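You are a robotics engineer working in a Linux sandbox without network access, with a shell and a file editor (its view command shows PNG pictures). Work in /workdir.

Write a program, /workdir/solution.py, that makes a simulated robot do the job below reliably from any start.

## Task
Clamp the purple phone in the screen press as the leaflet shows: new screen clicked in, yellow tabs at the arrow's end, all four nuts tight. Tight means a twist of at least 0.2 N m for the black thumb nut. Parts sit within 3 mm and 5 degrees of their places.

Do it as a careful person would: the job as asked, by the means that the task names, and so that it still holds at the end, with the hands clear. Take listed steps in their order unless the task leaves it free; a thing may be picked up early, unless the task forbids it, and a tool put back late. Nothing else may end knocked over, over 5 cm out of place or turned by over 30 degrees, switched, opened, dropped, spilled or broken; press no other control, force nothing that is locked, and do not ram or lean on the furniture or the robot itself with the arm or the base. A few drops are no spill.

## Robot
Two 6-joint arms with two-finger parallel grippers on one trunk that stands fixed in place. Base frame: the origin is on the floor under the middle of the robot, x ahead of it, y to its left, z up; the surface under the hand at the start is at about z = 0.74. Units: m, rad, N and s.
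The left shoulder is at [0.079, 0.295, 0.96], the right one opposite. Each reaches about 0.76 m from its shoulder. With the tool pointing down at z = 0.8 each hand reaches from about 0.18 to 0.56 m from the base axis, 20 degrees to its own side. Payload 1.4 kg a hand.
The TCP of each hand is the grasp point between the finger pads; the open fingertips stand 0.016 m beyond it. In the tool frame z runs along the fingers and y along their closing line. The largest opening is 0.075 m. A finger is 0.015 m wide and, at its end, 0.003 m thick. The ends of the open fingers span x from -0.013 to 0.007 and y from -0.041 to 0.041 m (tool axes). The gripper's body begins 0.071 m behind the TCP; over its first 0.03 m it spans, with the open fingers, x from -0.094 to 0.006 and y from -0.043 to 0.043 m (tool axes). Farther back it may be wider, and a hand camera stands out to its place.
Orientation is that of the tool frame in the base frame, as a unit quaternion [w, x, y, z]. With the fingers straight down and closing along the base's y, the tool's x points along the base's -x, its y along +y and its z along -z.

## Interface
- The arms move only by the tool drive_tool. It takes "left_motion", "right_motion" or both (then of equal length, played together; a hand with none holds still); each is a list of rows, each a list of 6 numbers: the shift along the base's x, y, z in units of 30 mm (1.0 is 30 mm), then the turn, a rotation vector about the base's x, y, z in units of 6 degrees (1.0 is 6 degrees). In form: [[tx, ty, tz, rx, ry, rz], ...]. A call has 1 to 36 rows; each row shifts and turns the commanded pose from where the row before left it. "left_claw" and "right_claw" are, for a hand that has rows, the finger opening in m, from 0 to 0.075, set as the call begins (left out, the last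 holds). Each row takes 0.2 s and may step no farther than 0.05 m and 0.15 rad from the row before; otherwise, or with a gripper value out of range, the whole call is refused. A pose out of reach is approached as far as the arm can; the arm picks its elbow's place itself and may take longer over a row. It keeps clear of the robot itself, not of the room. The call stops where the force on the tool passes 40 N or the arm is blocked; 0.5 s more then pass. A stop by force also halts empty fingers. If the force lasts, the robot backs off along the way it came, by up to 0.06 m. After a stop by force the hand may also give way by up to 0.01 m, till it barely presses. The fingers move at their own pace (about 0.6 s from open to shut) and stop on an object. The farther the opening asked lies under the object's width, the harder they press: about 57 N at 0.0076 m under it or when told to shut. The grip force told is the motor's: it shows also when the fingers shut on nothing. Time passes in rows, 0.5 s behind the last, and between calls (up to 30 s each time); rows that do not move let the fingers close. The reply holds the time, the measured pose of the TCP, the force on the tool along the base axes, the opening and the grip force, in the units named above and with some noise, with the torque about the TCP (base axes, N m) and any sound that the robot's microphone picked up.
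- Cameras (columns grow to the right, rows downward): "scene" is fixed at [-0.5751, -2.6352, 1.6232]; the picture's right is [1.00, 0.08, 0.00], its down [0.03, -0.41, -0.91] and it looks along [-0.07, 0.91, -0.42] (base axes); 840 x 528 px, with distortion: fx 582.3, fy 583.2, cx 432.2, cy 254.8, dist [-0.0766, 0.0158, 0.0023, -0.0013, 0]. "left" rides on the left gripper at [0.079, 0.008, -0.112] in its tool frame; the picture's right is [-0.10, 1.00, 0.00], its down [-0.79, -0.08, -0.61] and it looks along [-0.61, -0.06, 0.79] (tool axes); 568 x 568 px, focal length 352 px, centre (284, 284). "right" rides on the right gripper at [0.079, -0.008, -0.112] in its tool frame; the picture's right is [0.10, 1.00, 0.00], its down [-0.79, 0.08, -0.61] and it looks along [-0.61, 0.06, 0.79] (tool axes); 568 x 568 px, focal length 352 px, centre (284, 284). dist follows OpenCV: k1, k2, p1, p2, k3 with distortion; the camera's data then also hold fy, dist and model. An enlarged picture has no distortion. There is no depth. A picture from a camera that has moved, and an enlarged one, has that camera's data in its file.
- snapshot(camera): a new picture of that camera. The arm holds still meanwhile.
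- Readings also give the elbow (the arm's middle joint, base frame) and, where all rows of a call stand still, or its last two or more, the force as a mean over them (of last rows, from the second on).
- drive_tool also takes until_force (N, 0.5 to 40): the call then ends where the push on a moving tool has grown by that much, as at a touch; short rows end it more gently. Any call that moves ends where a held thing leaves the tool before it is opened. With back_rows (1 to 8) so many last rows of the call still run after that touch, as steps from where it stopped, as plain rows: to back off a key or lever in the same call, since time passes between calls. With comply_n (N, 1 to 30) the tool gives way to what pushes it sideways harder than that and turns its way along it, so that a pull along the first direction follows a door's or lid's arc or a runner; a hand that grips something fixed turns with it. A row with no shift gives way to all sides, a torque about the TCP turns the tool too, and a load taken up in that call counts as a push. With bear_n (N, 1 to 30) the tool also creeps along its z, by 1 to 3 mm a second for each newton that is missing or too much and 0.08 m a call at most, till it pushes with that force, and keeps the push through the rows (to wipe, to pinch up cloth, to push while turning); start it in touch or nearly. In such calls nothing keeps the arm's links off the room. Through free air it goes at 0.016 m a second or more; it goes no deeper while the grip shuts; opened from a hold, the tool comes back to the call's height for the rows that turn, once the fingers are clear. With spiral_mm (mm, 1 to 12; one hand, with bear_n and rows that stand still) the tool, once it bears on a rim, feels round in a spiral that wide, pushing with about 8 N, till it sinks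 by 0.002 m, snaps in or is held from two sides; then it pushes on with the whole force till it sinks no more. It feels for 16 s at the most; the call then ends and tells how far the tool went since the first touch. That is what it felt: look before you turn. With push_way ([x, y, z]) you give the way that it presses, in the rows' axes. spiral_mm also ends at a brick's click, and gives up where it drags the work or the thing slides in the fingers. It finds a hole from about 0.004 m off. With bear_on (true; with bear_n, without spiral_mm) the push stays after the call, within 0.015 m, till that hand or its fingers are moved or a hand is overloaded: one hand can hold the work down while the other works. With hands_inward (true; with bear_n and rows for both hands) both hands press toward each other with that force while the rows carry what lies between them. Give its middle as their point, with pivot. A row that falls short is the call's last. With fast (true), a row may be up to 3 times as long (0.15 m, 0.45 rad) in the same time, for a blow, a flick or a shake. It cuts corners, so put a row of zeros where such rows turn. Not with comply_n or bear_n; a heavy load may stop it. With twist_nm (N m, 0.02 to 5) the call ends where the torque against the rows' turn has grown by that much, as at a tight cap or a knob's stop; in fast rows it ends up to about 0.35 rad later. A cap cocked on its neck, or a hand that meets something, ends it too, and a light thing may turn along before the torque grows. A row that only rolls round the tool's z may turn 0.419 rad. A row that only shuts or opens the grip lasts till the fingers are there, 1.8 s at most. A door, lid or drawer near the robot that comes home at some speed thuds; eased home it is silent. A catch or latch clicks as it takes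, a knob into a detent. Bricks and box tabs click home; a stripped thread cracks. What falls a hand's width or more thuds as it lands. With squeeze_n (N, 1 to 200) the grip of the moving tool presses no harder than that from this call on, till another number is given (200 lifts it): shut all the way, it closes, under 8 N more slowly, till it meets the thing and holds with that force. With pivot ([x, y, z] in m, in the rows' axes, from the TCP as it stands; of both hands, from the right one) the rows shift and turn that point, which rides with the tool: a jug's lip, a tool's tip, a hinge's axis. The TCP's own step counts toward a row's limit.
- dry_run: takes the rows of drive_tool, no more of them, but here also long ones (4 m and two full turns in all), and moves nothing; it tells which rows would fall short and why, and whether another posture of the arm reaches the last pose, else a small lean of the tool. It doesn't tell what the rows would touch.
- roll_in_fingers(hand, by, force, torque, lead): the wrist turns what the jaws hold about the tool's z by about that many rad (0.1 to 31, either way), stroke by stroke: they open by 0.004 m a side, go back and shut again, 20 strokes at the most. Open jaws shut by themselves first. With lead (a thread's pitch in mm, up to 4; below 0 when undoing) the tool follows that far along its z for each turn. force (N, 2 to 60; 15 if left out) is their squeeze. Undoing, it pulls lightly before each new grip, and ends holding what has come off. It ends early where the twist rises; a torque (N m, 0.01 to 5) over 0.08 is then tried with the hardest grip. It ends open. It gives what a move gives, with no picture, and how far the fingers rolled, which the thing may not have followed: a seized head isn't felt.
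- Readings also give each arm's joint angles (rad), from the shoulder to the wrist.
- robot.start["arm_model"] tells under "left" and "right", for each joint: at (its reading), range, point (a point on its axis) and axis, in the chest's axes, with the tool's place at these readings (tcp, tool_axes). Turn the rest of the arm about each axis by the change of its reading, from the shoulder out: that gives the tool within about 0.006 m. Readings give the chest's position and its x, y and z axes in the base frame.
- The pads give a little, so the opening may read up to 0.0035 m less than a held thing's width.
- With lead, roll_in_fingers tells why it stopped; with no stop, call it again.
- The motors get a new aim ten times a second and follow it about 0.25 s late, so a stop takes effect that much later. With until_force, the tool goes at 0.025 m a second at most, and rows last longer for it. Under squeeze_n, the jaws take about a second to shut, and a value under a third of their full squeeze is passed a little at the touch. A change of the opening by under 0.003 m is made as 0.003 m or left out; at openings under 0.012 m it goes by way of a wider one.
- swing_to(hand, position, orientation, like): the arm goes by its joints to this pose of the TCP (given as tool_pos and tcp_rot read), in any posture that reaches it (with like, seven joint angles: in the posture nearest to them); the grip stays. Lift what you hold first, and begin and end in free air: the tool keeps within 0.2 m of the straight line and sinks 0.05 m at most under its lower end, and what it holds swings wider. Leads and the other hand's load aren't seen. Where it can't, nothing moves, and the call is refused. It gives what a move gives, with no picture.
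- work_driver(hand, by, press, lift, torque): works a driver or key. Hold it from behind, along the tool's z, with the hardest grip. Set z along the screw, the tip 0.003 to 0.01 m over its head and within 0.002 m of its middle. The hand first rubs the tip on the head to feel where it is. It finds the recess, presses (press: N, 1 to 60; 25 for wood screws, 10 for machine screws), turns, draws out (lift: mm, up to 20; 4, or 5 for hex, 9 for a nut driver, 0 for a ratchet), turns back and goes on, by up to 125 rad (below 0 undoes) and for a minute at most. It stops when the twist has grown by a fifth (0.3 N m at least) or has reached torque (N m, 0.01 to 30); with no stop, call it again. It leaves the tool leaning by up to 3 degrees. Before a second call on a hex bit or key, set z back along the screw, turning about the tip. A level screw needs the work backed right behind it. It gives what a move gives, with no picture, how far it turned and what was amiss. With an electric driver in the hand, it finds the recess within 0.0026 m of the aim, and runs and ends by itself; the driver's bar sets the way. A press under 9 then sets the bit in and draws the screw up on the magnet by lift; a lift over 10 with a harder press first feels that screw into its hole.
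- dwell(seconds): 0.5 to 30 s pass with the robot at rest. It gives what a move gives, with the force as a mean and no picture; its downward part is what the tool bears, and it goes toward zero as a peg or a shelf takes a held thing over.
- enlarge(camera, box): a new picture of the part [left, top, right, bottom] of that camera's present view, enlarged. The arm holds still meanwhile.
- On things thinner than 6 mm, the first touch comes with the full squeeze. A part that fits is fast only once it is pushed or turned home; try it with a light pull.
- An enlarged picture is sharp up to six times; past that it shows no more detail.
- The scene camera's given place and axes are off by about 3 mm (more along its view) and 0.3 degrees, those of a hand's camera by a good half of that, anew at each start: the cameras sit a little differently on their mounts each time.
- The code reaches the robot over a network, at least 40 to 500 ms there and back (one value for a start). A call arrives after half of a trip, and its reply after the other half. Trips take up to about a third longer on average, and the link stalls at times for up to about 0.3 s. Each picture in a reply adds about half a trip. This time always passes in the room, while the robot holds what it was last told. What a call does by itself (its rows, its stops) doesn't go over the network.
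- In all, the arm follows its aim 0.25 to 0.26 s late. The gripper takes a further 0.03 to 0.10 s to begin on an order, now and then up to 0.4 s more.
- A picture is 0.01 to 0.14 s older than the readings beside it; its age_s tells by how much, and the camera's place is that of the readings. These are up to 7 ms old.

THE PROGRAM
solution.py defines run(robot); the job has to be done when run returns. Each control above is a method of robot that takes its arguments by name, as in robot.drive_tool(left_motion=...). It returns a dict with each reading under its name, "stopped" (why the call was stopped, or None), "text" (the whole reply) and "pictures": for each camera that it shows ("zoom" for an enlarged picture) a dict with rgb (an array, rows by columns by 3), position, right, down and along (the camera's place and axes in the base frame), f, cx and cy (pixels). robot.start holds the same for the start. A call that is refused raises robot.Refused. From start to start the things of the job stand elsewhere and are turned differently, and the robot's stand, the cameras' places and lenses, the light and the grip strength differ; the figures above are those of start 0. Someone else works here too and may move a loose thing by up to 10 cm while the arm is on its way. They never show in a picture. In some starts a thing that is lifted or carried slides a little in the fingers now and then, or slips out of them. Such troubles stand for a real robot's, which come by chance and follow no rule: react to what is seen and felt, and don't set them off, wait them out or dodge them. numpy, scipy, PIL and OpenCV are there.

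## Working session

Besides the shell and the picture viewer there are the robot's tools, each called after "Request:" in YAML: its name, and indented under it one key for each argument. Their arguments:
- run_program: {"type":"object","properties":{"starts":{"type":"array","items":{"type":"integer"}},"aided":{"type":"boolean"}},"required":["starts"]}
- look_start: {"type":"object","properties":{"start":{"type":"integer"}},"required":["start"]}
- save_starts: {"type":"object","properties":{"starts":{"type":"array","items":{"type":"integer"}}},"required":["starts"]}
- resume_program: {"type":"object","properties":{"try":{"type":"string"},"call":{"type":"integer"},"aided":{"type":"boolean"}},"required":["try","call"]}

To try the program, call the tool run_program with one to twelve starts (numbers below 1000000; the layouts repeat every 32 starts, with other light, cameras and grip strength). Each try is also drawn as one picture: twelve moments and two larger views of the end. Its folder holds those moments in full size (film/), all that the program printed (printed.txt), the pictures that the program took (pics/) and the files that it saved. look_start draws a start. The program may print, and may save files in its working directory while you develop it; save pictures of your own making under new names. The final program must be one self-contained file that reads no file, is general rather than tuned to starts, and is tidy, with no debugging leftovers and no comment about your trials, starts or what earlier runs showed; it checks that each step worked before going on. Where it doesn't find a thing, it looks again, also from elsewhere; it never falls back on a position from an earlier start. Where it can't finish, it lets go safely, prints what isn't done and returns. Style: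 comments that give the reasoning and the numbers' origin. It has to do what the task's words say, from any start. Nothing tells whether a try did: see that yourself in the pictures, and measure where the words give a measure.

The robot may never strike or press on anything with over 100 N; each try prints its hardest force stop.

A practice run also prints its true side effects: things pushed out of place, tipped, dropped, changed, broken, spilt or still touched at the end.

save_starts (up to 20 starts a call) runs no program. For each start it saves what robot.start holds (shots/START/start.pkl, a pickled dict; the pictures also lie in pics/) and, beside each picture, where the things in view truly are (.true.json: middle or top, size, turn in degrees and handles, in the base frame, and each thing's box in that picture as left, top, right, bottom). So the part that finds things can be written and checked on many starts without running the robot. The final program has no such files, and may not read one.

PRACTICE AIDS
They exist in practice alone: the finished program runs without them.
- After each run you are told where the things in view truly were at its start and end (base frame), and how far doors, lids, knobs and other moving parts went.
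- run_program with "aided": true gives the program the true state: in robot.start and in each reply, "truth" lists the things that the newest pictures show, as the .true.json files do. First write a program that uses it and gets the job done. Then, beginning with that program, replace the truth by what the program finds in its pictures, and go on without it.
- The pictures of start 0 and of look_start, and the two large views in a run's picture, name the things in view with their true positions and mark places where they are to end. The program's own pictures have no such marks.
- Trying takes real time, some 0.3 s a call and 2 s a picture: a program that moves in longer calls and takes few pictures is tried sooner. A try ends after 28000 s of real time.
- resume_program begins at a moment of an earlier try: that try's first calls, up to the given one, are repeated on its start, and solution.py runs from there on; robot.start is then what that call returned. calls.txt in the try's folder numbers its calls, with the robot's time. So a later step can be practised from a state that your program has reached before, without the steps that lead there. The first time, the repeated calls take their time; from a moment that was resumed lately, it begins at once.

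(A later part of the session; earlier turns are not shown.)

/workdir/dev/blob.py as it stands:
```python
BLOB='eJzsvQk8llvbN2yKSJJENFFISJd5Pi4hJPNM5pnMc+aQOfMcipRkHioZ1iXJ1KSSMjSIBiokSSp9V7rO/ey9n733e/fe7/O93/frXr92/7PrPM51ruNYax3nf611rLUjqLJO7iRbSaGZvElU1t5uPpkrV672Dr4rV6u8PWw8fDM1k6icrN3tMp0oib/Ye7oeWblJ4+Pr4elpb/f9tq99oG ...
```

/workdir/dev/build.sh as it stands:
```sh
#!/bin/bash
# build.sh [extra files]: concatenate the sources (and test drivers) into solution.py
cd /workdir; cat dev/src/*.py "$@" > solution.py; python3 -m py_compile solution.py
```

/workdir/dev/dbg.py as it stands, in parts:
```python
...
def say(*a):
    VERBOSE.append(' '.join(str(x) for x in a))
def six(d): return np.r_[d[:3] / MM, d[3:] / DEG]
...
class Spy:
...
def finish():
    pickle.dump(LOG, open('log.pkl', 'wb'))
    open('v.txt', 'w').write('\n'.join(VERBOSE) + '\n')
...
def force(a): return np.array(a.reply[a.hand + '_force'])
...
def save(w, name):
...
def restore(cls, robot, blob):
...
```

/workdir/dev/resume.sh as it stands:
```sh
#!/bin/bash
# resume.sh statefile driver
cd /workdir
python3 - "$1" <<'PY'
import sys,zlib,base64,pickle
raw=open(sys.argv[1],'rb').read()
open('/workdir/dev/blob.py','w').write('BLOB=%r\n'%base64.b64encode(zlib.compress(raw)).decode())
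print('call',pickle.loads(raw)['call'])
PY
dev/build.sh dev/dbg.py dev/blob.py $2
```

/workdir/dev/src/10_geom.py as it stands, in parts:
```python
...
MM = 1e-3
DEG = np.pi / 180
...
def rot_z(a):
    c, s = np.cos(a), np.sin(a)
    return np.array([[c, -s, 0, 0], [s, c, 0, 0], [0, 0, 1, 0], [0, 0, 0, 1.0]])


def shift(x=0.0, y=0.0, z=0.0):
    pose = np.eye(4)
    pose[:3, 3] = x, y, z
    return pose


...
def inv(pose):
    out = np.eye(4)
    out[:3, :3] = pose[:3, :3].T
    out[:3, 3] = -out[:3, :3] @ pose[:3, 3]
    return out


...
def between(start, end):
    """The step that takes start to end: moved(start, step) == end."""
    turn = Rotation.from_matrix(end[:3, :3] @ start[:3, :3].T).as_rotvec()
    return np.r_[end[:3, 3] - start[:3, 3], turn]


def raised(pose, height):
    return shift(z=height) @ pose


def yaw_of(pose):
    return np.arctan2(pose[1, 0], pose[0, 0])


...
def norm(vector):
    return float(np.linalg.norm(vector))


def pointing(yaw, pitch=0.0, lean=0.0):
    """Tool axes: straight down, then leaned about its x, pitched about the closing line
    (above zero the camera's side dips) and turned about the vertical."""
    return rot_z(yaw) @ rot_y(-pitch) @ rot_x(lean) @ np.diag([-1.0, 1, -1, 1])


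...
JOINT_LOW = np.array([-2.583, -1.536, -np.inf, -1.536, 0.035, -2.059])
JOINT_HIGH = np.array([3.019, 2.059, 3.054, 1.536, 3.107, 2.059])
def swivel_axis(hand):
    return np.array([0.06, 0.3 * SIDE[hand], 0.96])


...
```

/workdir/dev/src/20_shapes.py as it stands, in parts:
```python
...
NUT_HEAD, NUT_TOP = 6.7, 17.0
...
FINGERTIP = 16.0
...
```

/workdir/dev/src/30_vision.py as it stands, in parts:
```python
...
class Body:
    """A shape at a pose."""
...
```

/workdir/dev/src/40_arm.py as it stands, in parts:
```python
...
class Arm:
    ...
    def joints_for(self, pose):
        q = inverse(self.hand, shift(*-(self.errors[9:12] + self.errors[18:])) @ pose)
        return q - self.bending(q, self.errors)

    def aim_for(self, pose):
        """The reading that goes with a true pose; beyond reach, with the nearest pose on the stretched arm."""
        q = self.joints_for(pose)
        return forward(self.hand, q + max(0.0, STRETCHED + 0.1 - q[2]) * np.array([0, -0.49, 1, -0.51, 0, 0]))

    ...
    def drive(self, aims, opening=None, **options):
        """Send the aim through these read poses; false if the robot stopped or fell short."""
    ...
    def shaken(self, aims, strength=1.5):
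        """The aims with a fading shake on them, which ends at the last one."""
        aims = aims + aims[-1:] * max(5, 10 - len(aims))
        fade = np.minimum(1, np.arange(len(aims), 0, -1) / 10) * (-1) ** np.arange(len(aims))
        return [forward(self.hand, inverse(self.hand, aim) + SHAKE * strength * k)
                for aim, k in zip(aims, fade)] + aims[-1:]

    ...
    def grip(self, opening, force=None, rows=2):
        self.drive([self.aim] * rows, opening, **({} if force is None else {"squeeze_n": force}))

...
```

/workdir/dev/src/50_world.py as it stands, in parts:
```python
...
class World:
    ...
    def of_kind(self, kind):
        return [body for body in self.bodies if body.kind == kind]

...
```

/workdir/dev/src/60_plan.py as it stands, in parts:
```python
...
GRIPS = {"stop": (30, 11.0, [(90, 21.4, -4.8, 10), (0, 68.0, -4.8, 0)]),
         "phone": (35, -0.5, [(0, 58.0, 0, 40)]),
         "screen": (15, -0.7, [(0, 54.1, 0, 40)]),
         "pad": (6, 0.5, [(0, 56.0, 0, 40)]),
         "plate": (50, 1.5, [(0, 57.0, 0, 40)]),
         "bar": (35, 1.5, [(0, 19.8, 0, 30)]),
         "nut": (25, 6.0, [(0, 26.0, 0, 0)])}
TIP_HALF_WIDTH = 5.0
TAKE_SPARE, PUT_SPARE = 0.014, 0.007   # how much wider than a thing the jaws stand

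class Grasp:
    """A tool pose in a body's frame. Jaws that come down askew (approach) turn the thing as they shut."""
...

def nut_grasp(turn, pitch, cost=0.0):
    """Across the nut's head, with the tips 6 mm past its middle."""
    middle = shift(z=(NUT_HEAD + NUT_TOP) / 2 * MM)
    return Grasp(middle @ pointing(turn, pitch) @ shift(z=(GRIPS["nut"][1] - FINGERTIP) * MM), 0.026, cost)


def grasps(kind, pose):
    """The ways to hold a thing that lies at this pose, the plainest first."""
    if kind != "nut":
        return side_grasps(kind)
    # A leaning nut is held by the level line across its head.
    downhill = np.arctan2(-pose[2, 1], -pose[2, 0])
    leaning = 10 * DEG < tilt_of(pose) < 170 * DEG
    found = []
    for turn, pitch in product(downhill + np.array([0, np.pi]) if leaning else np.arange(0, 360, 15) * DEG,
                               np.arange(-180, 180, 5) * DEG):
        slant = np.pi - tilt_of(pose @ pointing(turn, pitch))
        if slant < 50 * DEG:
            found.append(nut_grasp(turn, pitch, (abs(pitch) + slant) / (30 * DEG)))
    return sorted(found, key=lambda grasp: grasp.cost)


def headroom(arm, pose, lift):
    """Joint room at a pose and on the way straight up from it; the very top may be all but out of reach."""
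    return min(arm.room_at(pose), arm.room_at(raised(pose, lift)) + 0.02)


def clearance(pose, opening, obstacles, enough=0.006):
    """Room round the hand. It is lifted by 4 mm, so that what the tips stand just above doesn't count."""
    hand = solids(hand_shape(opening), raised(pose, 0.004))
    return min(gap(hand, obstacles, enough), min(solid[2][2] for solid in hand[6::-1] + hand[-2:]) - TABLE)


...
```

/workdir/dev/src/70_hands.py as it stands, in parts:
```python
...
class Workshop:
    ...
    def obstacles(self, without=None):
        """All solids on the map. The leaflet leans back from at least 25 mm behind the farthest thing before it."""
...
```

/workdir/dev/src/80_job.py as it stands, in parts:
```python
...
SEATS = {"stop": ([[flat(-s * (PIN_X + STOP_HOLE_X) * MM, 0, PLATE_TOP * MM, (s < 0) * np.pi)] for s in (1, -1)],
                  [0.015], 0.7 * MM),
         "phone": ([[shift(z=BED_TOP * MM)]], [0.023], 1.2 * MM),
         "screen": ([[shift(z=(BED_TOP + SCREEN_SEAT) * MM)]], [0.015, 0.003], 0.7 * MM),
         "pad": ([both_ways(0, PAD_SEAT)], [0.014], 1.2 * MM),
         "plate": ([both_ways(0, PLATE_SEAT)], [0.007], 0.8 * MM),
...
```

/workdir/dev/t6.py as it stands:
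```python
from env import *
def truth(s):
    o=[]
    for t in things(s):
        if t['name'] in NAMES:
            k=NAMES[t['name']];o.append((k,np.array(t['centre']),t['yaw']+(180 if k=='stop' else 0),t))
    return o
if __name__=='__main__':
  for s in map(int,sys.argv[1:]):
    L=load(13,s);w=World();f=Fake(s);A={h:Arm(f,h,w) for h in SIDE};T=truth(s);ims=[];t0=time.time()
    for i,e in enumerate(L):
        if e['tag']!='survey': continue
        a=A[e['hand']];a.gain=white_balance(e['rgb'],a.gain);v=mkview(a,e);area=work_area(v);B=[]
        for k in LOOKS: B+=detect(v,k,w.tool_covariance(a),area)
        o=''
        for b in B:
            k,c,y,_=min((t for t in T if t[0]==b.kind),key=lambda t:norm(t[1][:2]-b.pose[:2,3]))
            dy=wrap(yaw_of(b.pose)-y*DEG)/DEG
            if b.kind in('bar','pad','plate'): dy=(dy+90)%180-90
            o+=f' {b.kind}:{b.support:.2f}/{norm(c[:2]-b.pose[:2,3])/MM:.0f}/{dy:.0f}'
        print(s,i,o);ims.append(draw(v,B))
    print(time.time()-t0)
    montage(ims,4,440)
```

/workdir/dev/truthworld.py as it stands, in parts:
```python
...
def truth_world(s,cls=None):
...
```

```bash
cd /workdir; grep -v "^  \[pic\|^   tool" runs/022_start0/v.txt | cut -c1-260
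```

```text
[-180, -175, -55, -50, -45, -40, -35, -30, -25, -20, -15, -10, -5, 0, 5, 10, 15, 20, 25, 30, 35, 40, 45, 50, 55, 60, 65, 70, 75, 80, 85, 90, 95, 100, 105, 110, 115, 120, 125, 130, 135, 140, 145, 150, 155, 160, 165, 170, 175]
185.0 4.999999999999995
plan nut left 0.0 yaw -0 pitch -0 lean 0 tip [0.  0.  5.9] to [480.6 186.5 798.8]
  nut True [296.2 -18.7 743. ] 0 0.95
  settle left [-0.  -0.2  0.4  0.  -0.  -0. ] F [ 0.4 -0.9 -0.6]
  nut True [296.3 -19.2 743. ] 1 0.95
  settle left [-0.1 -0.1  0.3 -0.   0.  -0.1] F [-1.7  0.7  0.7]
  grip left 0.0 -> 0.0245 20.7 F [ 3.4 -4.2  0.7]
take nut True
[ 0.4  0.2  1.7 -0.1 -0.3 -0. ]
  settle left [ 0.4  0.8 -0.1  0.1 -0.1  0.1] F [2.3 0.4 0.8]
   misfit nut [1.3 0.8] [ 1.1  0.7  0.8  0.1 -0.2  0.2]
  settle left [-0.1  0.2 -0.3  0.   0.1 -0.1] F [-1.   1.  -0.4]
   misfit nut [0.7 0. ] [ 0.2  0.7  0.  -0.   0.1 -0. ]
  settle left [-0.2 -0.1 -0.6  0.1  0.   0.1] F [ 3.1  0.1 -1.2]
   misfit nut [ 0.6 -0.6] [-0.1 -0.6 -0.6  0.   0.  -0. ]
  settle left [-0.2  0.1  0.2  0.1 -0.1 -0. ] F [-0.5 -1.   0.1]
   misfit nut [0.4 0.9] [ 0.  -0.3  0.9  0.1 -0.2  0. ]
True
== saved over at call 317
7 [-0.1  0.  -7.6  0.1 -0.3  0.1] [-3.   0.8 -1.6] [ 0.  -0.1  0. ] 
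9 [ 0.   0.  -8.2 -0.  -0.2  0. ] [-1.8 -0.6 -0.1] [ 0. -0.  0.] 
11 [-0.1 -0.5 -8.8 -0.2  0.  -0.2] [-2.1  0.8  3.4] [ 0.  -0.1  0. ] 
13 [-0.4 -1.3 -9.5 -0.5 -0.2  0. ] [-3.7  1.   6.4] [ 0. -0.  0.] 
   nut [-0.4 -1.7  5.5 -1.1  0.7] 0.91 in hand [ 0.7  0.1 23.2]
== saved on at call 322
0 [-0.5 -1.5  6.6 -0.5  0.   0.4] [1.3 0.4 4.1] [-0.13, 0.06, 0.01] 666.0 
   nut [-0.8 -0.9  5.5 -0.7 -0. ] 0.89 in hand [ 0.8 -0.1 23. ]
  grip left 0.036 -> 0.0365 0.0 F [-3.6  1.   1.9]
  grip left 0 -> 0.0245 20.1 F [ 4.1 -1.4  1.3]
   nut [-0.4 -1.1  5.9 -1.1  1.5] 0.9 in hand [ 1.5 -0.  21.7]
1 [ 0.  -1.7  5.3 -0.7  0.1  0.5] [ 6.8 -2.5  2.3] [0.03, 0.05, 0.06] 685.4 
   nut [-0.5 -0.3  5.5 -0.9 -0. ] 0.83 in hand [ 1.7 -0.  21.6]
  grip left 0.036 -> 0.0364 0.0 F [ 3.6 -1.2  0.4]
  grip left 0 -> 0.0245 21.9 F [ 4.4 -0.6 -0.8]
   nut [-0.3 -1.4  5.4 -0.8  1.6] 0.89 in hand [ 2.1 -0.1 21.8]
2 [ 0.4 -1.4  4.9 -0.8 -0.1  0.3] [ 6.5 -2.8  1.5] [-0.1, -0.15, 0.08] 705.0 
   nut [-0.3  0.4  4.9 -1.   0.1] 0.77 in hand [ 2.2 -0.1 21.8]
  grip left 0.036 -> 0.0364 0.0 F [ 3.8 -1.5 -0.6]
  grip left 0 -> 0.0245 22.7 F [7.3 0.1 0.6]
   nut [ 0.1 -0.1  4.9 -0.8  1.7] 0.88 in hand [ 1.8 -0.  22.5]
3 [ 0.2 -1.4  4.7 -0.7 -0.2  0.3] [ 6.3 -3.4  4.1] [-0.15, 0.0, 0.06] 724.4 
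   nut [-0.4  0.2  4.1 -0.8 -0.1] 0.79 in hand [ 2.  -0.1 22.4]
  grip left 0.036 -> 0.0364 0.2 F [ 3.1 -0.3  0.8]
  grip left 0 -> 0.0245 21.6 F [ 6.2 -1.8  1.5]
   nut [-0.3 -0.7  4.4 -0.9  1.7] 0.84 in hand [ 2.4 -0.  22.1]
4 [ 0.4 -1.5  4.1 -1.  -0.1  0.5] [ 6.3 -2.5  2.6] [0.01, 0.0, 0.05] 743.8 
   nut [-0.4  0.7  3.9 -1.  -0. ] 0.77 in hand [ 2.6 -0.1 22. ]
  grip left 0.036 -> 0.0365 0.0 F [ 3.5 -1.9  0.1]
  grip left 0 -> 0.0245 21.3 F [ 4.3 -0.5  0.6]
   nut [-0.3 -1.   3.8 -1.2  1.8] 0.82 in hand [ 3.   0.  22.1]
5 [ 0.7 -1.6  3.3 -1.   0.2  0.5] [ 4.3 -2.9  2.8] [-0.01, -0.29, 0.08] 763.4 
   nut [-0.4  1.1  3.1 -0.9  0.2] 0.77 in hand [ 3.2 -0.  22.1]
  grip left 0.036 -> 0.0364 0.0 F [ 3.  -0.2  0.2]
  grip left 0 -> 0.0245 22.4 F [-7.   0.5 -0.2]
   nut [-0.2  0.1  3.2 -1.   1.7] 0.81 in hand [ 2.2 -0.1 21.7]
6 [ 0.6 -0.9  2.7 -1.   0.2  0.5] [ 6.6 -3.7  3.3] [-0.05, -0.06, 0.07] 782.7 
   nut [-0.3  1.   2.9 -1.1  0.3] 0.72 in hand [ 2.4 -0.1 21.6]
  grip left 0.036 -> 0.0364 0.1 F [ 1.9 -1.7 -0.9]
  grip left 0 -> 0.0245 21.5 F [ 1.4 -0.4  2. ]
   nut [-0.   0.1  2.7 -1.6  2. ] 0.75 in hand [ 2.8  0.  22.9]
7 [ 0.7 -1.6  3.3 -1.3  0.1  0. ] [ 6.3 -3.4  3.3] [0.01, -0.15, 0.06] 801.8 
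   nut [-0.3  0.8  2.3 -1.4  0.1] 0.73 in hand [ 3.1 -0.  22.8]
  grip left 0.036 -> 0.0364 0.2 F [ 2.  -1.2  1.8]
  grip left 0 -> 0.0243 21.7 F [ 1.5 -0.6  0.4]
   nut [-0.3 -0.5  2.4 -1.5  1.9] 0.67 in hand [ 4.2 -0.1 21.9]
== saved turned at call 378
```

```bash
cd /workdir; cat > dev/d6.py <<'E'
def tail(a): 
    t=a.reply['text'].split('\n');return ' | '.join(l for l in t if not any(l.startswith(k) for k in('left_','right_','chest','time_s','left joints')))
def tq(a): return np.array(a.reply[a.hand+'_ft_torque'])
def arc(arm,axis,start,angle,dz=0.):
    n=int(abs(angle)/.13)+1
    return [arm.aim_for(axis@shift(z=dz*k/n)@rot_z(angle*k/n)@inv(axis)@start) for k in range(1,n+1)]
def run(robot):
    w=restore(Job,Spy(robot),BLOB)
    try:
        base=w.base;arm=w.arms['left'];g=nut_grasp(0,0);nut=arm.held
        seat=min((p[0] for p in SEATS['nut'][0]),key=lambda p:(base.pose@p)[0,3]);hi=185*DEG;lo=5*DEG
        axis=base.pose@seat;z=.002
        for k,sq in enumerate((20,20,20,20,20,20,20,30,45,200)):
            arm.grip(0,sq,rows=1);o=f'{k} sq {sq} {arm.reply["left_finger_force"]}: '
            n=1 if k<2 else 6
            for j in range(n):
                start=axis@shift(z=z)@rot_z(hi-np.pi*j/n)@g.pose
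                arm.drive(arc(arm,axis,start,-np.pi/n));o+=f'{tq(arm)[2]:.2f}/{(yaw_of(inv(arm.aim)@arm.reading))/DEG:.1f} '+tail(arm)
            say(o,force(arm),six(between(axis@rot_z(lo)@g.pose,arm.tool)))
            z=max(z-.0005,0)
            arm.grip(.036,rows=1)
            arm.drive(arm.shaken(arc(arm,axis,axis@shift(z=z)@rot_z(lo)@g.pose,np.pi)))
            if k==3: save(w,'k3')
    except Exception: traceback.print_exc()
    finish()
E
dev/resume.sh runs/022_start0/turned.state dev/d6.py
```

```text
call 378
```

Request:
resume_program:
  try: "022_start0"
  call: 378

```text
start 0: the program ran to its end; ended at 1040 s after 90 calls; force stops 0; side effects: none; picture: runs/023_start0/film.png
truly, at the start (base frame, m): screen press base middle [0.524, 0.173, 0.775], turned -76.0 degrees; purple phone middle [0.328, 0.431, 0.756], turned -87.0 degrees; yellow cushion pad middle [0.508, 0.441, 0.756], turned -87.0 degrees; pressure plate middle [0.558, -0.112, 0.757], turned -96.0 degrees; blue end stop middle [0.381, 0.167, 0.753], turned -36.0 degrees; red clamp bar middle [0.484, -0.105, 0.757], turned -96.0 degrees; blue end stop middle [0.292, 0.186, 0.753], turned 172.0 degrees; red clamp bar middle [0.429, -0.099, 0.757], turned -96.0 degrees; new black screen middle [0.418, 0.436, 0.753], turned -87.0 degrees; black thumb nut middle [0.363, 0.092, 0.748], turned 56.0 degrees; black thumb nut middle [0.295, -0.012, 0.748], turned -76.0 degrees; black thumb nut middle [0.366, -0.12, 0.753], turned -96.0 degrees; black thumb nut middle [0.278, -0.194, 0.748], turned 166.0 degrees; clamp rest middle [0.469, -0.103, 0.746], turned -96.0 degrees; phone rest middle [0.418, 0.436, 0.746], turned -87.0 degrees; leaflet middle [0.753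, 0.231, 0.873], turned -89.0 degrees
truly, at the end (base frame, m): screen press base middle [0.524, 0.173, 0.775], turned -76.0 degrees; purple phone middle [0.525, 0.173, 0.766], turned -77.0 degrees; yellow cushion pad middle [0.527, 0.173, 0.775], turned 103.0 degrees; pressure plate middle [0.528, 0.173, 0.785], turned -77.0 degrees; blue end stop middle [0.541, 0.106, 0.769], turned -77.0 degrees; red clamp bar middle [0.533, 0.139, 0.794], turned 14.0 degrees; blue end stop middle [0.509, 0.24, 0.769], turned 105.0 degrees; red clamp bar middle [0.516, 0.207, 0.796], turned 13.0 degrees; new black screen middle [0.525, 0.173, 0.769], turned -77.0 degrees; black thumb nut middle [0.363, 0.092, 0.748], turned 56.0 degrees; black thumb nut middle [0.471, 0.197, 0.804], turned -92.0 degrees; black thumb nut middle [0.366, -0.12, 0.753], turned -96.0 degrees; black thumb nut middle [0.278, -0.194, 0.748], turned 166.0 degrees; phone rest middle [0.418, 0.436, 0.746], turned -87.0 degrees; leaflet middle [0.753, 0.231, 0.873], turned -89.0 degrees; clamp rest middle [0.469, -0.103, 0.746], turned -96.0 degrees
```

```bash
cd /workdir; grep -v "^  \[pic\|^   tool\|^  grip" runs/023_start0/v.txt | cut -c1-260
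```

```text
0 sq 20 21.9: 0.06/-0.1  [ 5.4 -4.3  2.1] [ 1.  -2.3  2.  -1.6 -0.   0.2]
1 sq 20 16.5: 0.07/-0.3  [ 5.5 -4.2  2.3] [ 1.1 -1.9  1.3 -1.6  0.1  0.3]
2 sq 20 17.1: 0.05/0.0 0.06/-0.5 0.07/-0.5 0.08/-0.3 0.07/-0.5 0.06/-0.2  [-2.1 -1.1  0. ] [ 0.8 -2.5  0.6 -1.9 -0.1  0.2]
3 sq 20 16.0: 0.06/-0.1 0.07/-0.6 0.06/-0.6 0.06/-0.4 0.08/-0.5 0.06/-0.1  [ 6.3 -4.2  2.5] [ 1.2 -2.2  0.6 -2.   0.1  0.1]
== saved k3 at call 408
4 sq 20 16.6: 0.05/-0.3 0.07/-0.6 0.07/-0.6 0.09/-0.5 0.10/-0.6 0.08/-0.3  [-1.6 -2.6  1.2] [ 1.3 -2.7 -0.9 -2.2 -0.   0.3]
5 sq 20 17.3: 0.09/-0.1 0.05/-0.5 0.07/-0.9 0.15/-0.6 0.06/-0.7 0.06/-0.4  [ 5.1 -4.2  2.2] [ 1.3 -2.6 -0.3 -1.9  0.   0.4]
6 sq 20 16.8: 0.08/-0.3 0.08/-0.6 0.07/-0.5 0.08/-0.7 0.09/-0.7 0.11/-0.4  [ 7.9 -4.6  2.1] [ 1.3 -2.5 -0.1 -2.   0.1  0.4]
  call 441 drive_tool stopped None ['heard: pop']
  call 442 drive_tool stopped None ['heard: snap']
7 sq 30 27.3: 0.07/-0.7 0.08/-1.0 heard: pop0.09/-0.9 heard: snap0.14/-0.8 0.14/-0.7 0.14/-0.6  [ 7.2 -4.4  3.6] [ 1.2 -1.8 -0.1 -1.9  0.3  0.6]
  call 450 drive_tool stopped None ['heard: pop']
  call 455 drive_tool stopped stopped in row 5 (left hand): the held thing left the tool; the commanded pose is now the measured one []
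8 sq 45 43.9: 0.14/-0.8 heard: pop0.18/-1.6 0.15/-1.3 0.20/-1.6 0.33/-2.4 0.00/0.0 stopped in row 5 (left hand): the held thing left the tool; the commanded pose is now the measured one [ 1.4 -0.9  1.6] [  4.4 -18.9  -1.6  -6.5  -0.4   0.1]
  call 461 drive_tool stopped stopped in row 4 (left hand): the held thing left the tool; the commanded pose is now the measured one []
9 sq 200 57.4: 0.34/-2.4 0.00/0.0 stopped in row 4 (left hand): the held thing left the tool; the commanded pose is now the measured one0.07/-0.2 0.02/0.3 0.03/0.3 0.04/0.2  [ 8.3 -0.1  0.8] [11.9  2.1  0.2  2.  -2.9 -0.2]
```

```bash
cd /workdir; ls runs/023_start0/film runs/023_start0/pics | head -30; sed -n 452,464p runs/023_start0/calls.txt | cut -c1-250
```

```text
runs/023_start0/film:
00_594s.png
01_628s.png
02_666s.png
03_705s.png
04_744s.png
05_784s.png
06_831s.png
07_876s.png
08_923s.png
09_973s.png
10_1025s.png
11_1040s.png

runs/023_start0/pics:
430_zoom.json
430_zoom.png
452 999.1 s drive_tool
453 1000.9 s drive_tool
454 1002.6 s drive_tool
455 1004.8 s drive_tool
456 1005.9 s drive_tool
457 1013.8 s drive_tool
458 1016.1 s drive_tool
459 1017.2 s drive_tool
460 1018.9 s drive_tool
461 1020.7 s drive_tool
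462 1022.8 s drive_tool
463 1024.6 s drive_tool
464 1026.5 s drive_tool
```

View /workdir/runs/023_start0/film.png

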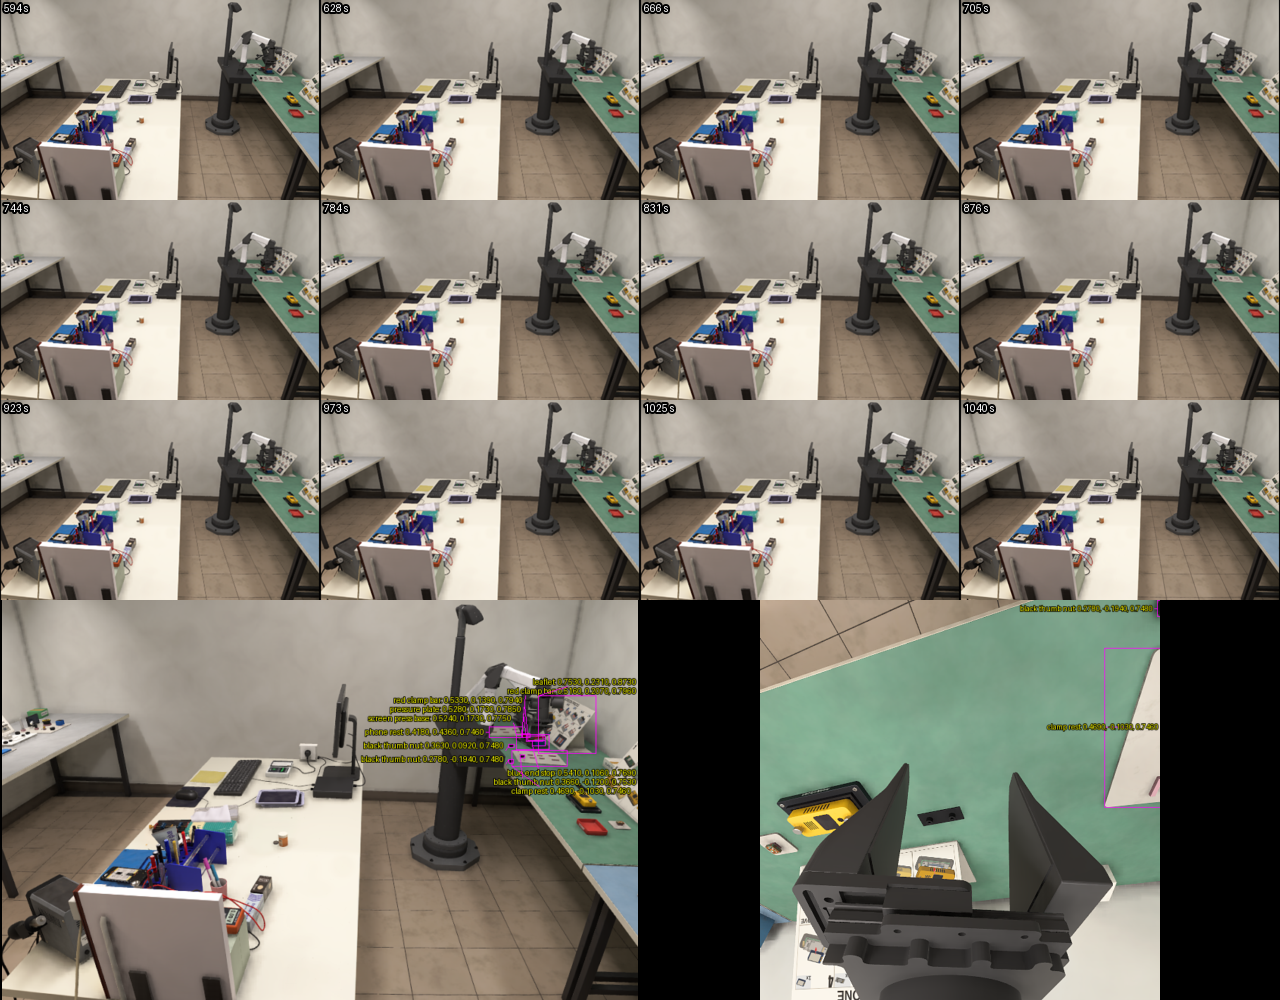

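```bash
cd /workdir/dev; python3 - <<'E'
s=open('src/60_plan.py').read()
old=s[s.index('def nut_grasp'):s.index('def grasps(')]
new='''def nut_grasp(turn, pitch, cost=0.0):
    """Across the nut's head, with the tips 7 mm past its middle. The pads' middle is 2 mm off the TCP."""
    middle = shift(z=(NUT_HEAD + NUT_TOP) / 2 * MM)
    return Grasp(middle @ pointing(turn, pitch) @ shift(2 * MM, 0, (GRIPS["nut"][1] - FINGERTIP) * MM), 0.025, cost)


'''
s=s.replace(old,new).replace('"nut": (25, 6.0, [(0, 26.0, 0, 0)])}','"nut": (25, 7.0, [])}')
s+='''

class Stroke:
    """How a hand works a nut: with this grasp it turns from the yaw first down to last (nut's frame)."""

    def __init__(self, arm, grasp, first, last):
        self.arm, self.grasp, self.first, self.last = arm, grasp, first, last


def best_stroke(arms, seat, obstacles):
    """The longest stroke round a stud. Far ones are reached only with the hand pitched, which shortens it."""
    best, best_worth, step = None, 0.0, 5 * DEG
    for pitch, arm in product((0, 10, -10, 20, -20, 30, 35, 40, 45, 50), arms):
        grasp = nut_grasp(0.0, pitch * DEG)
        if LONGEST_STROKE - abs(pitch) * DEG <= best_worth:
            break
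        # Counted from the yaw at which the roll joint is farthest out of its range.
        yaws = np.arctan2(*(swivel_axis(arm.hand) - seat[:3, 3])[1::-1]) - yaw_of(seat) + np.arange(72) * step
        poses = [seat @ rot_z(yaw) @ grasp.pose for yaw in yaws]
        free = [headroom(arm, pose, 0.018) > 0.05 and clearance(raised(pose, -0.004), grasp.before, obstacles) > 0.004
                for pose in poses]
        edges = np.flatnonzero(np.diff(np.r_[0, free, 0])).reshape(-1, 2)
        for low, high in yaws[edges - [0, 1]]:
            length = min(high - low, LONGEST_STROKE)
            if length - abs(pitch) * DEG * min(1, length / np.pi) > best_worth:
                best_worth = length - abs(pitch) * DEG * min(1, length / np.pi)
                best = Stroke(arm, grasp, (high + low + length) / 2, (high + low - length) / 2)
    return best
'''
s=s.replace("TAKE_SPARE, PUT_SPARE =","LONGEST_STROKE = 200 * DEG\nTAKE_SPARE, PUT_SPARE =")
open('src/60_plan.py','w').write(s)
E
cat > t16.py <<'E'
from truthworld import *
for s in (map(int,sys.argv[1:]) if sys.argv[1:] else range(32)):
    w=truth_world(s,Job);base=w.base;o=f'{s:2d}';t0=time.time()
    w.world.bodies=[base]+[Body(k,raised(base.pose@p[0],.006*(k=='nut'))) for k in SEATS for p in SEATS[k][0]]
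    for n in w.world.of_kind('nut'):
        k=best_stroke(w.arms.values(),raised(n.pose,-.006),w.obstacles(n));R=k and k.grasp.pose
        o+='  X' if k is None else f'  {k.arm.hand[0]} p{np.arctan2(-R[2,0],-R[2,2])/DEG:.0f} {(k.first-k.last)/DEG:.0f}'
    print(o,f'{time.time()-t0:.0f}s',flush=True)
E
python3 t16.py
```

```text
 0  l p20 30  l p-0 200  l p-0 200  l p-0 35 1s
 1  l p-0 200  l p30 25  l p20 25  l p-0 55 1s
 2  l p-0 200  l p-0 40  l p-0 200  l p-0 200 1s
 3  l p-0 40  l p-0 200  l p-0 200  l p-0 200 1s
 4  l p20 30  l p-0 200  l p-0 200  l p-0 40 1s
 5  l p-0 200  l p-0 200  l p-0 200  l p-0 35 1s
 6  l p-0 200  l p-0 200  l p-0 200  l p-0 200 0s
 7  l p40 20  l p-0 70  r p35 50  l p30 25 2s
 8  l p-0 200  l p-0 200  l p-0 200  l p-0 200 0s
 9  l p-0 200  l p-0 200  l p-0 200  l p-0 200 0s
10  l p-0 200  l p-0 200  l p-0 200  l p-0 200 0s
11  l p-0 200  l p20 30  l p20 30  l p-0 200 1s
12  l p20 25  l p-0 200  l p-0 200  l p-0 200 1s
13  l p20 30  l p-0 200  l p-0 200  l p30 25 1s
14  l p-0 200  l p-0 200  l p-0 200  l p-0 200 0s
15  l p-0 200  l p-0 200  l p-0 200  l p-0 200 0s
16  l p30 25  l p-0 200  l p-0 200  l p20 30 1s
17  l p-0 200  l p10 35  l p-0 35  l p-0 200 1s
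18  l p-0 75  r p-0 200  r p40 30  l p-0 200 1s
19  l p20 30  l p-0 200  l p-0 200  l p20 30 1s
20  l p-0 200  l p-0 85  l p-0 200  l p-0 200 1s
21  l p-0 200  l p30 25  l p20 30  l p-0 95 1s
22  l p-0 200  l p20 30  l p20 30  l p-0 200 1s
23  l p40 15  r p50 50  r p50 25  l p-0 75 2s
24  l p20 30  l p-0 200  l p-0 200  l p-0 105 1s
25  l p-0 200  l p20 30  l p20 30  l p-0 200 1s
26  l p30 25  l p-0 85  l p-0 45  l p30 25 2s
27  l p20 25  l p-0 200  l p-0 200  l p-0 35 1s
28  l p30 25  l p-0 80  l p35 50  l p30 25 2s
29  l p50 15  l p-0 60  l p-20 5  l p-0 200 1s
30  l p50 5  r p50 30  X  l p40 25 2s
31  l p-0 50  l p-0 200  l p-0 200  l p-0 55 1s
```

```bash
cd /workdir/dev; cat > t17.py <<'E'
from truthworld import *
s=int(sys.argv[1]);w=truth_world(s,Job);base=w.base
w.world.bodies=[base]+[Body(k,raised(base.pose@p[0],.006*(k=='nut'))) for k in SEATS for p in SEATS[k][0]]
n=max(w.world.of_kind('nut'),key=lambda n:norm(n.pose[:2,3]-[.06,.3]));seat=raised(n.pose,-.006);obs=w.obstacles(n);print(seat[:3,3])
for h in sys.argv[2:]:
  arm=w.arms[h]
  for pitch in (-40,-30,-20,0,10,20,30,40,50,60):
    g=nut_grasp(0,pitch*DEG);yaws=np.arctan2(*(swivel_axis(arm.hand) - seat[:3, 3])[1::-1]) - yaw_of(seat) + np.arange(8,65) * 5*DEG;o=''
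    for y in yaws:
        p=seat@rot_z(y)@g.pose;r=headroom(arm,p,.018);q=arm.joints_for(p)
        if r<=.05: 
            m=np.minimum(q-JOINT_LOW,JOINT_HIGH-q);o+=str(m.argmin()) if m.min()<=.06 else '-'
        else:
            c=[clearance(raised(p,-.004),g.before,x)>.004 for x in (obs[:-1],obs[-1:])];o+='#' if all(c) else 'c' if c[1] else 'L'
    print(f'{pitch:3d}',o)
E
python3 t17.py 0 left; python3 t17.py 28 left right
```

```text
[0.58 0.15 0.8 ]
-40 5555ccc#33333333333333333333333333333333333333333ccc#5555
-30 5555c###33333333333333333333333333333333333333333####5555
-20 5555####33333333333333333333333333333333333333333####5555
  0 55555-333333333333333333333333333333333333333333333-55555
 10 533333333333333333333333333333333333333333333333333333335
 20 33333333333333---cccccccccccccc#######cc---33333333333333
 30 3333333333333-cccccccccccccccccc######ccccc-3333333333333
 40 3333333333333ccccccccccccccccccc#####ccccccc3333333333333
 50 3333333333333ccccccccccccccccccc#####ccccccc3333333333333
 60 3333333333333ccccccccccccccccccc#####ccccccc3333333333333
[0.62 0.11 0.8 ]
-40 5555c-333333333333333333333333333333333333333333333-c5555
-30 5555--333333333333333333333333333333333333333333333--5555
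-20 555533333333333333333333333333333333333333333333333335555
  0 333333333333333333333333333333333333333333333333333333333
 10 333333333333333333333333333333333333333333333333333333333
 20 3333333333333333333333333-------3333333333333333333333333
 30 33333333333333333----ccccccccc######----33333333333333333
 40 3333333333333333--cccccccccccc######ccc--3333333333333333
 50 333333333333333-cccccccccccccc#####cccccc-333333333333333
 60 33333333333333-ccccccccccccccc#####ccccccc-33333333333333
-40 555533333333333333333333333333333333333333333333333335555
-30 555333333333333333333333333333333333333333333333333333555
-20 533333333333333333333333333333333333333333333333333333335
  0 333333333333333333333333333333333333333333333333333333333
 10 333333333333333333333333333333333333333333333333333333333
 20 333333333333333333333333333333333333333333333333333333333
 30 333333333333333333333333333333333333333333333333333333333
 40 33333333333333333333-----------------33333333333333333333
 50 33333333333333333-----------------------33333333333333333
 60 33333333333333331-----##ccccccccccc-----13333333333333333
```

```bash
cd /workdir/dev; python3 - <<'E'
s=open('src/60_plan.py').read()
s=s.replace("clearance(raised(pose, -0.004), grasp.before, obstacles) > 0.004","clearance(pose, grasp.before, obstacles) > 0.005")
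s=s.replace('''    """Across the nut's head, with the tips 7 mm past its middle. The pads' middle is 2 mm off the TCP."""
    middle = shift(z=(NUT_HEAD + NUT_TOP) / 2 * MM)
    return Grasp(middle @ pointing(turn, pitch) @ shift(2 * MM, 0, (GRIPS["nut"][1] - FINGERTIP) * MM), 0.025, cost)''','''    """Across the nut's head, with the tips 5 to 7 mm past its middle. The pads' middle is 2 mm off the TCP."""
    middle, past = shift(z=(NUT_HEAD + NUT_TOP) / 2 * MM), GRIPS["nut"][1] - 2 * abs(np.sin(pitch))
    return Grasp(middle @ pointing(turn, pitch) @ shift(2 * MM, 0, (past - FINGERTIP) * MM), 0.025, cost)''')
open('src/60_plan.py','w').write(s)
E
python3 t16.py | sed 's/p-0/p0/g'
```

```text
 0  l p35 150  l p0 200  l p0 200  l p10 200 1s
 1  l p0 200  l p50 130  l p45 140  l p10 200 1s
 2  l p0 200  l p10 200  l p0 200  l p0 200 0s
 3  l p10 200  l p0 200  l p0 200  l p0 200 0s
 4  l p30 150  l p0 200  l p0 200  l p10 200 1s
 5  l p0 200  l p0 200  l p0 200  l p10 200 0s
 6  l p0 200  l p0 200  l p0 200  l p0 200 0s
 7  l p45 110  l p10 200  l p35 160  l p40 130 1s
 8  l p0 200  l p0 200  l p0 200  l p0 200 0s
 9  l p0 200  l p0 200  l p0 200  l p0 200 0s
10  l p0 200  l p0 200  l p0 200  l p0 200 0s
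11  l p0 200  l p30 150  l p20 150  l p0 200 1s
12  l p30 160  l p0 200  l p0 200  l p0 200 0s
13  l p40 140  l p0 200  l p0 200  l p40 130 1s
14  l p0 200  l p0 200  l p0 200  l p0 200 0s
15  l p0 200  l p0 200  l p0 200  l p0 200 0s
16  l p50 140  l p0 200  l p0 200  l p40 140 1s
17  l p0 200  l p10 200  l p10 200  l p0 200 0s
18  l p10 200  r p0 200  r p40 150  l p0 200 1s
19  l p30 150  l p0 200  l p0 200  l p40 150 1s
20  l p0 200  l p10 200  l p0 200  l p0 200 0s
21  l p0 200  l p45 140  l p30 150  l p10 200 1s
22  l p0 200  l p30 150  l p20 150  l p0 200 1s
23  l p40 140  l p10 200  l p50 130  l p10 200 1s
24  l p35 160  l p0 200  l p0 200  l p10 200 1s
25  l p0 200  l p30 140  l p45 140  l p0 200 1s
26  l p45 120  l p10 200  l p10 200  l p45 130 1s
27  l p20 160  l p0 200  l p0 200  l p10 200 1s
28  l p50 120  l p10 200  l p10 200  l p45 130 1s
29  l p35 140  l p10 200  l p40 130  l p0 200 1s
30  l p50 110  l p50 130  l p50 80  l p30 140 2s
31  l p10 200  l p0 200  l p0 200  l p10 200 0s
```

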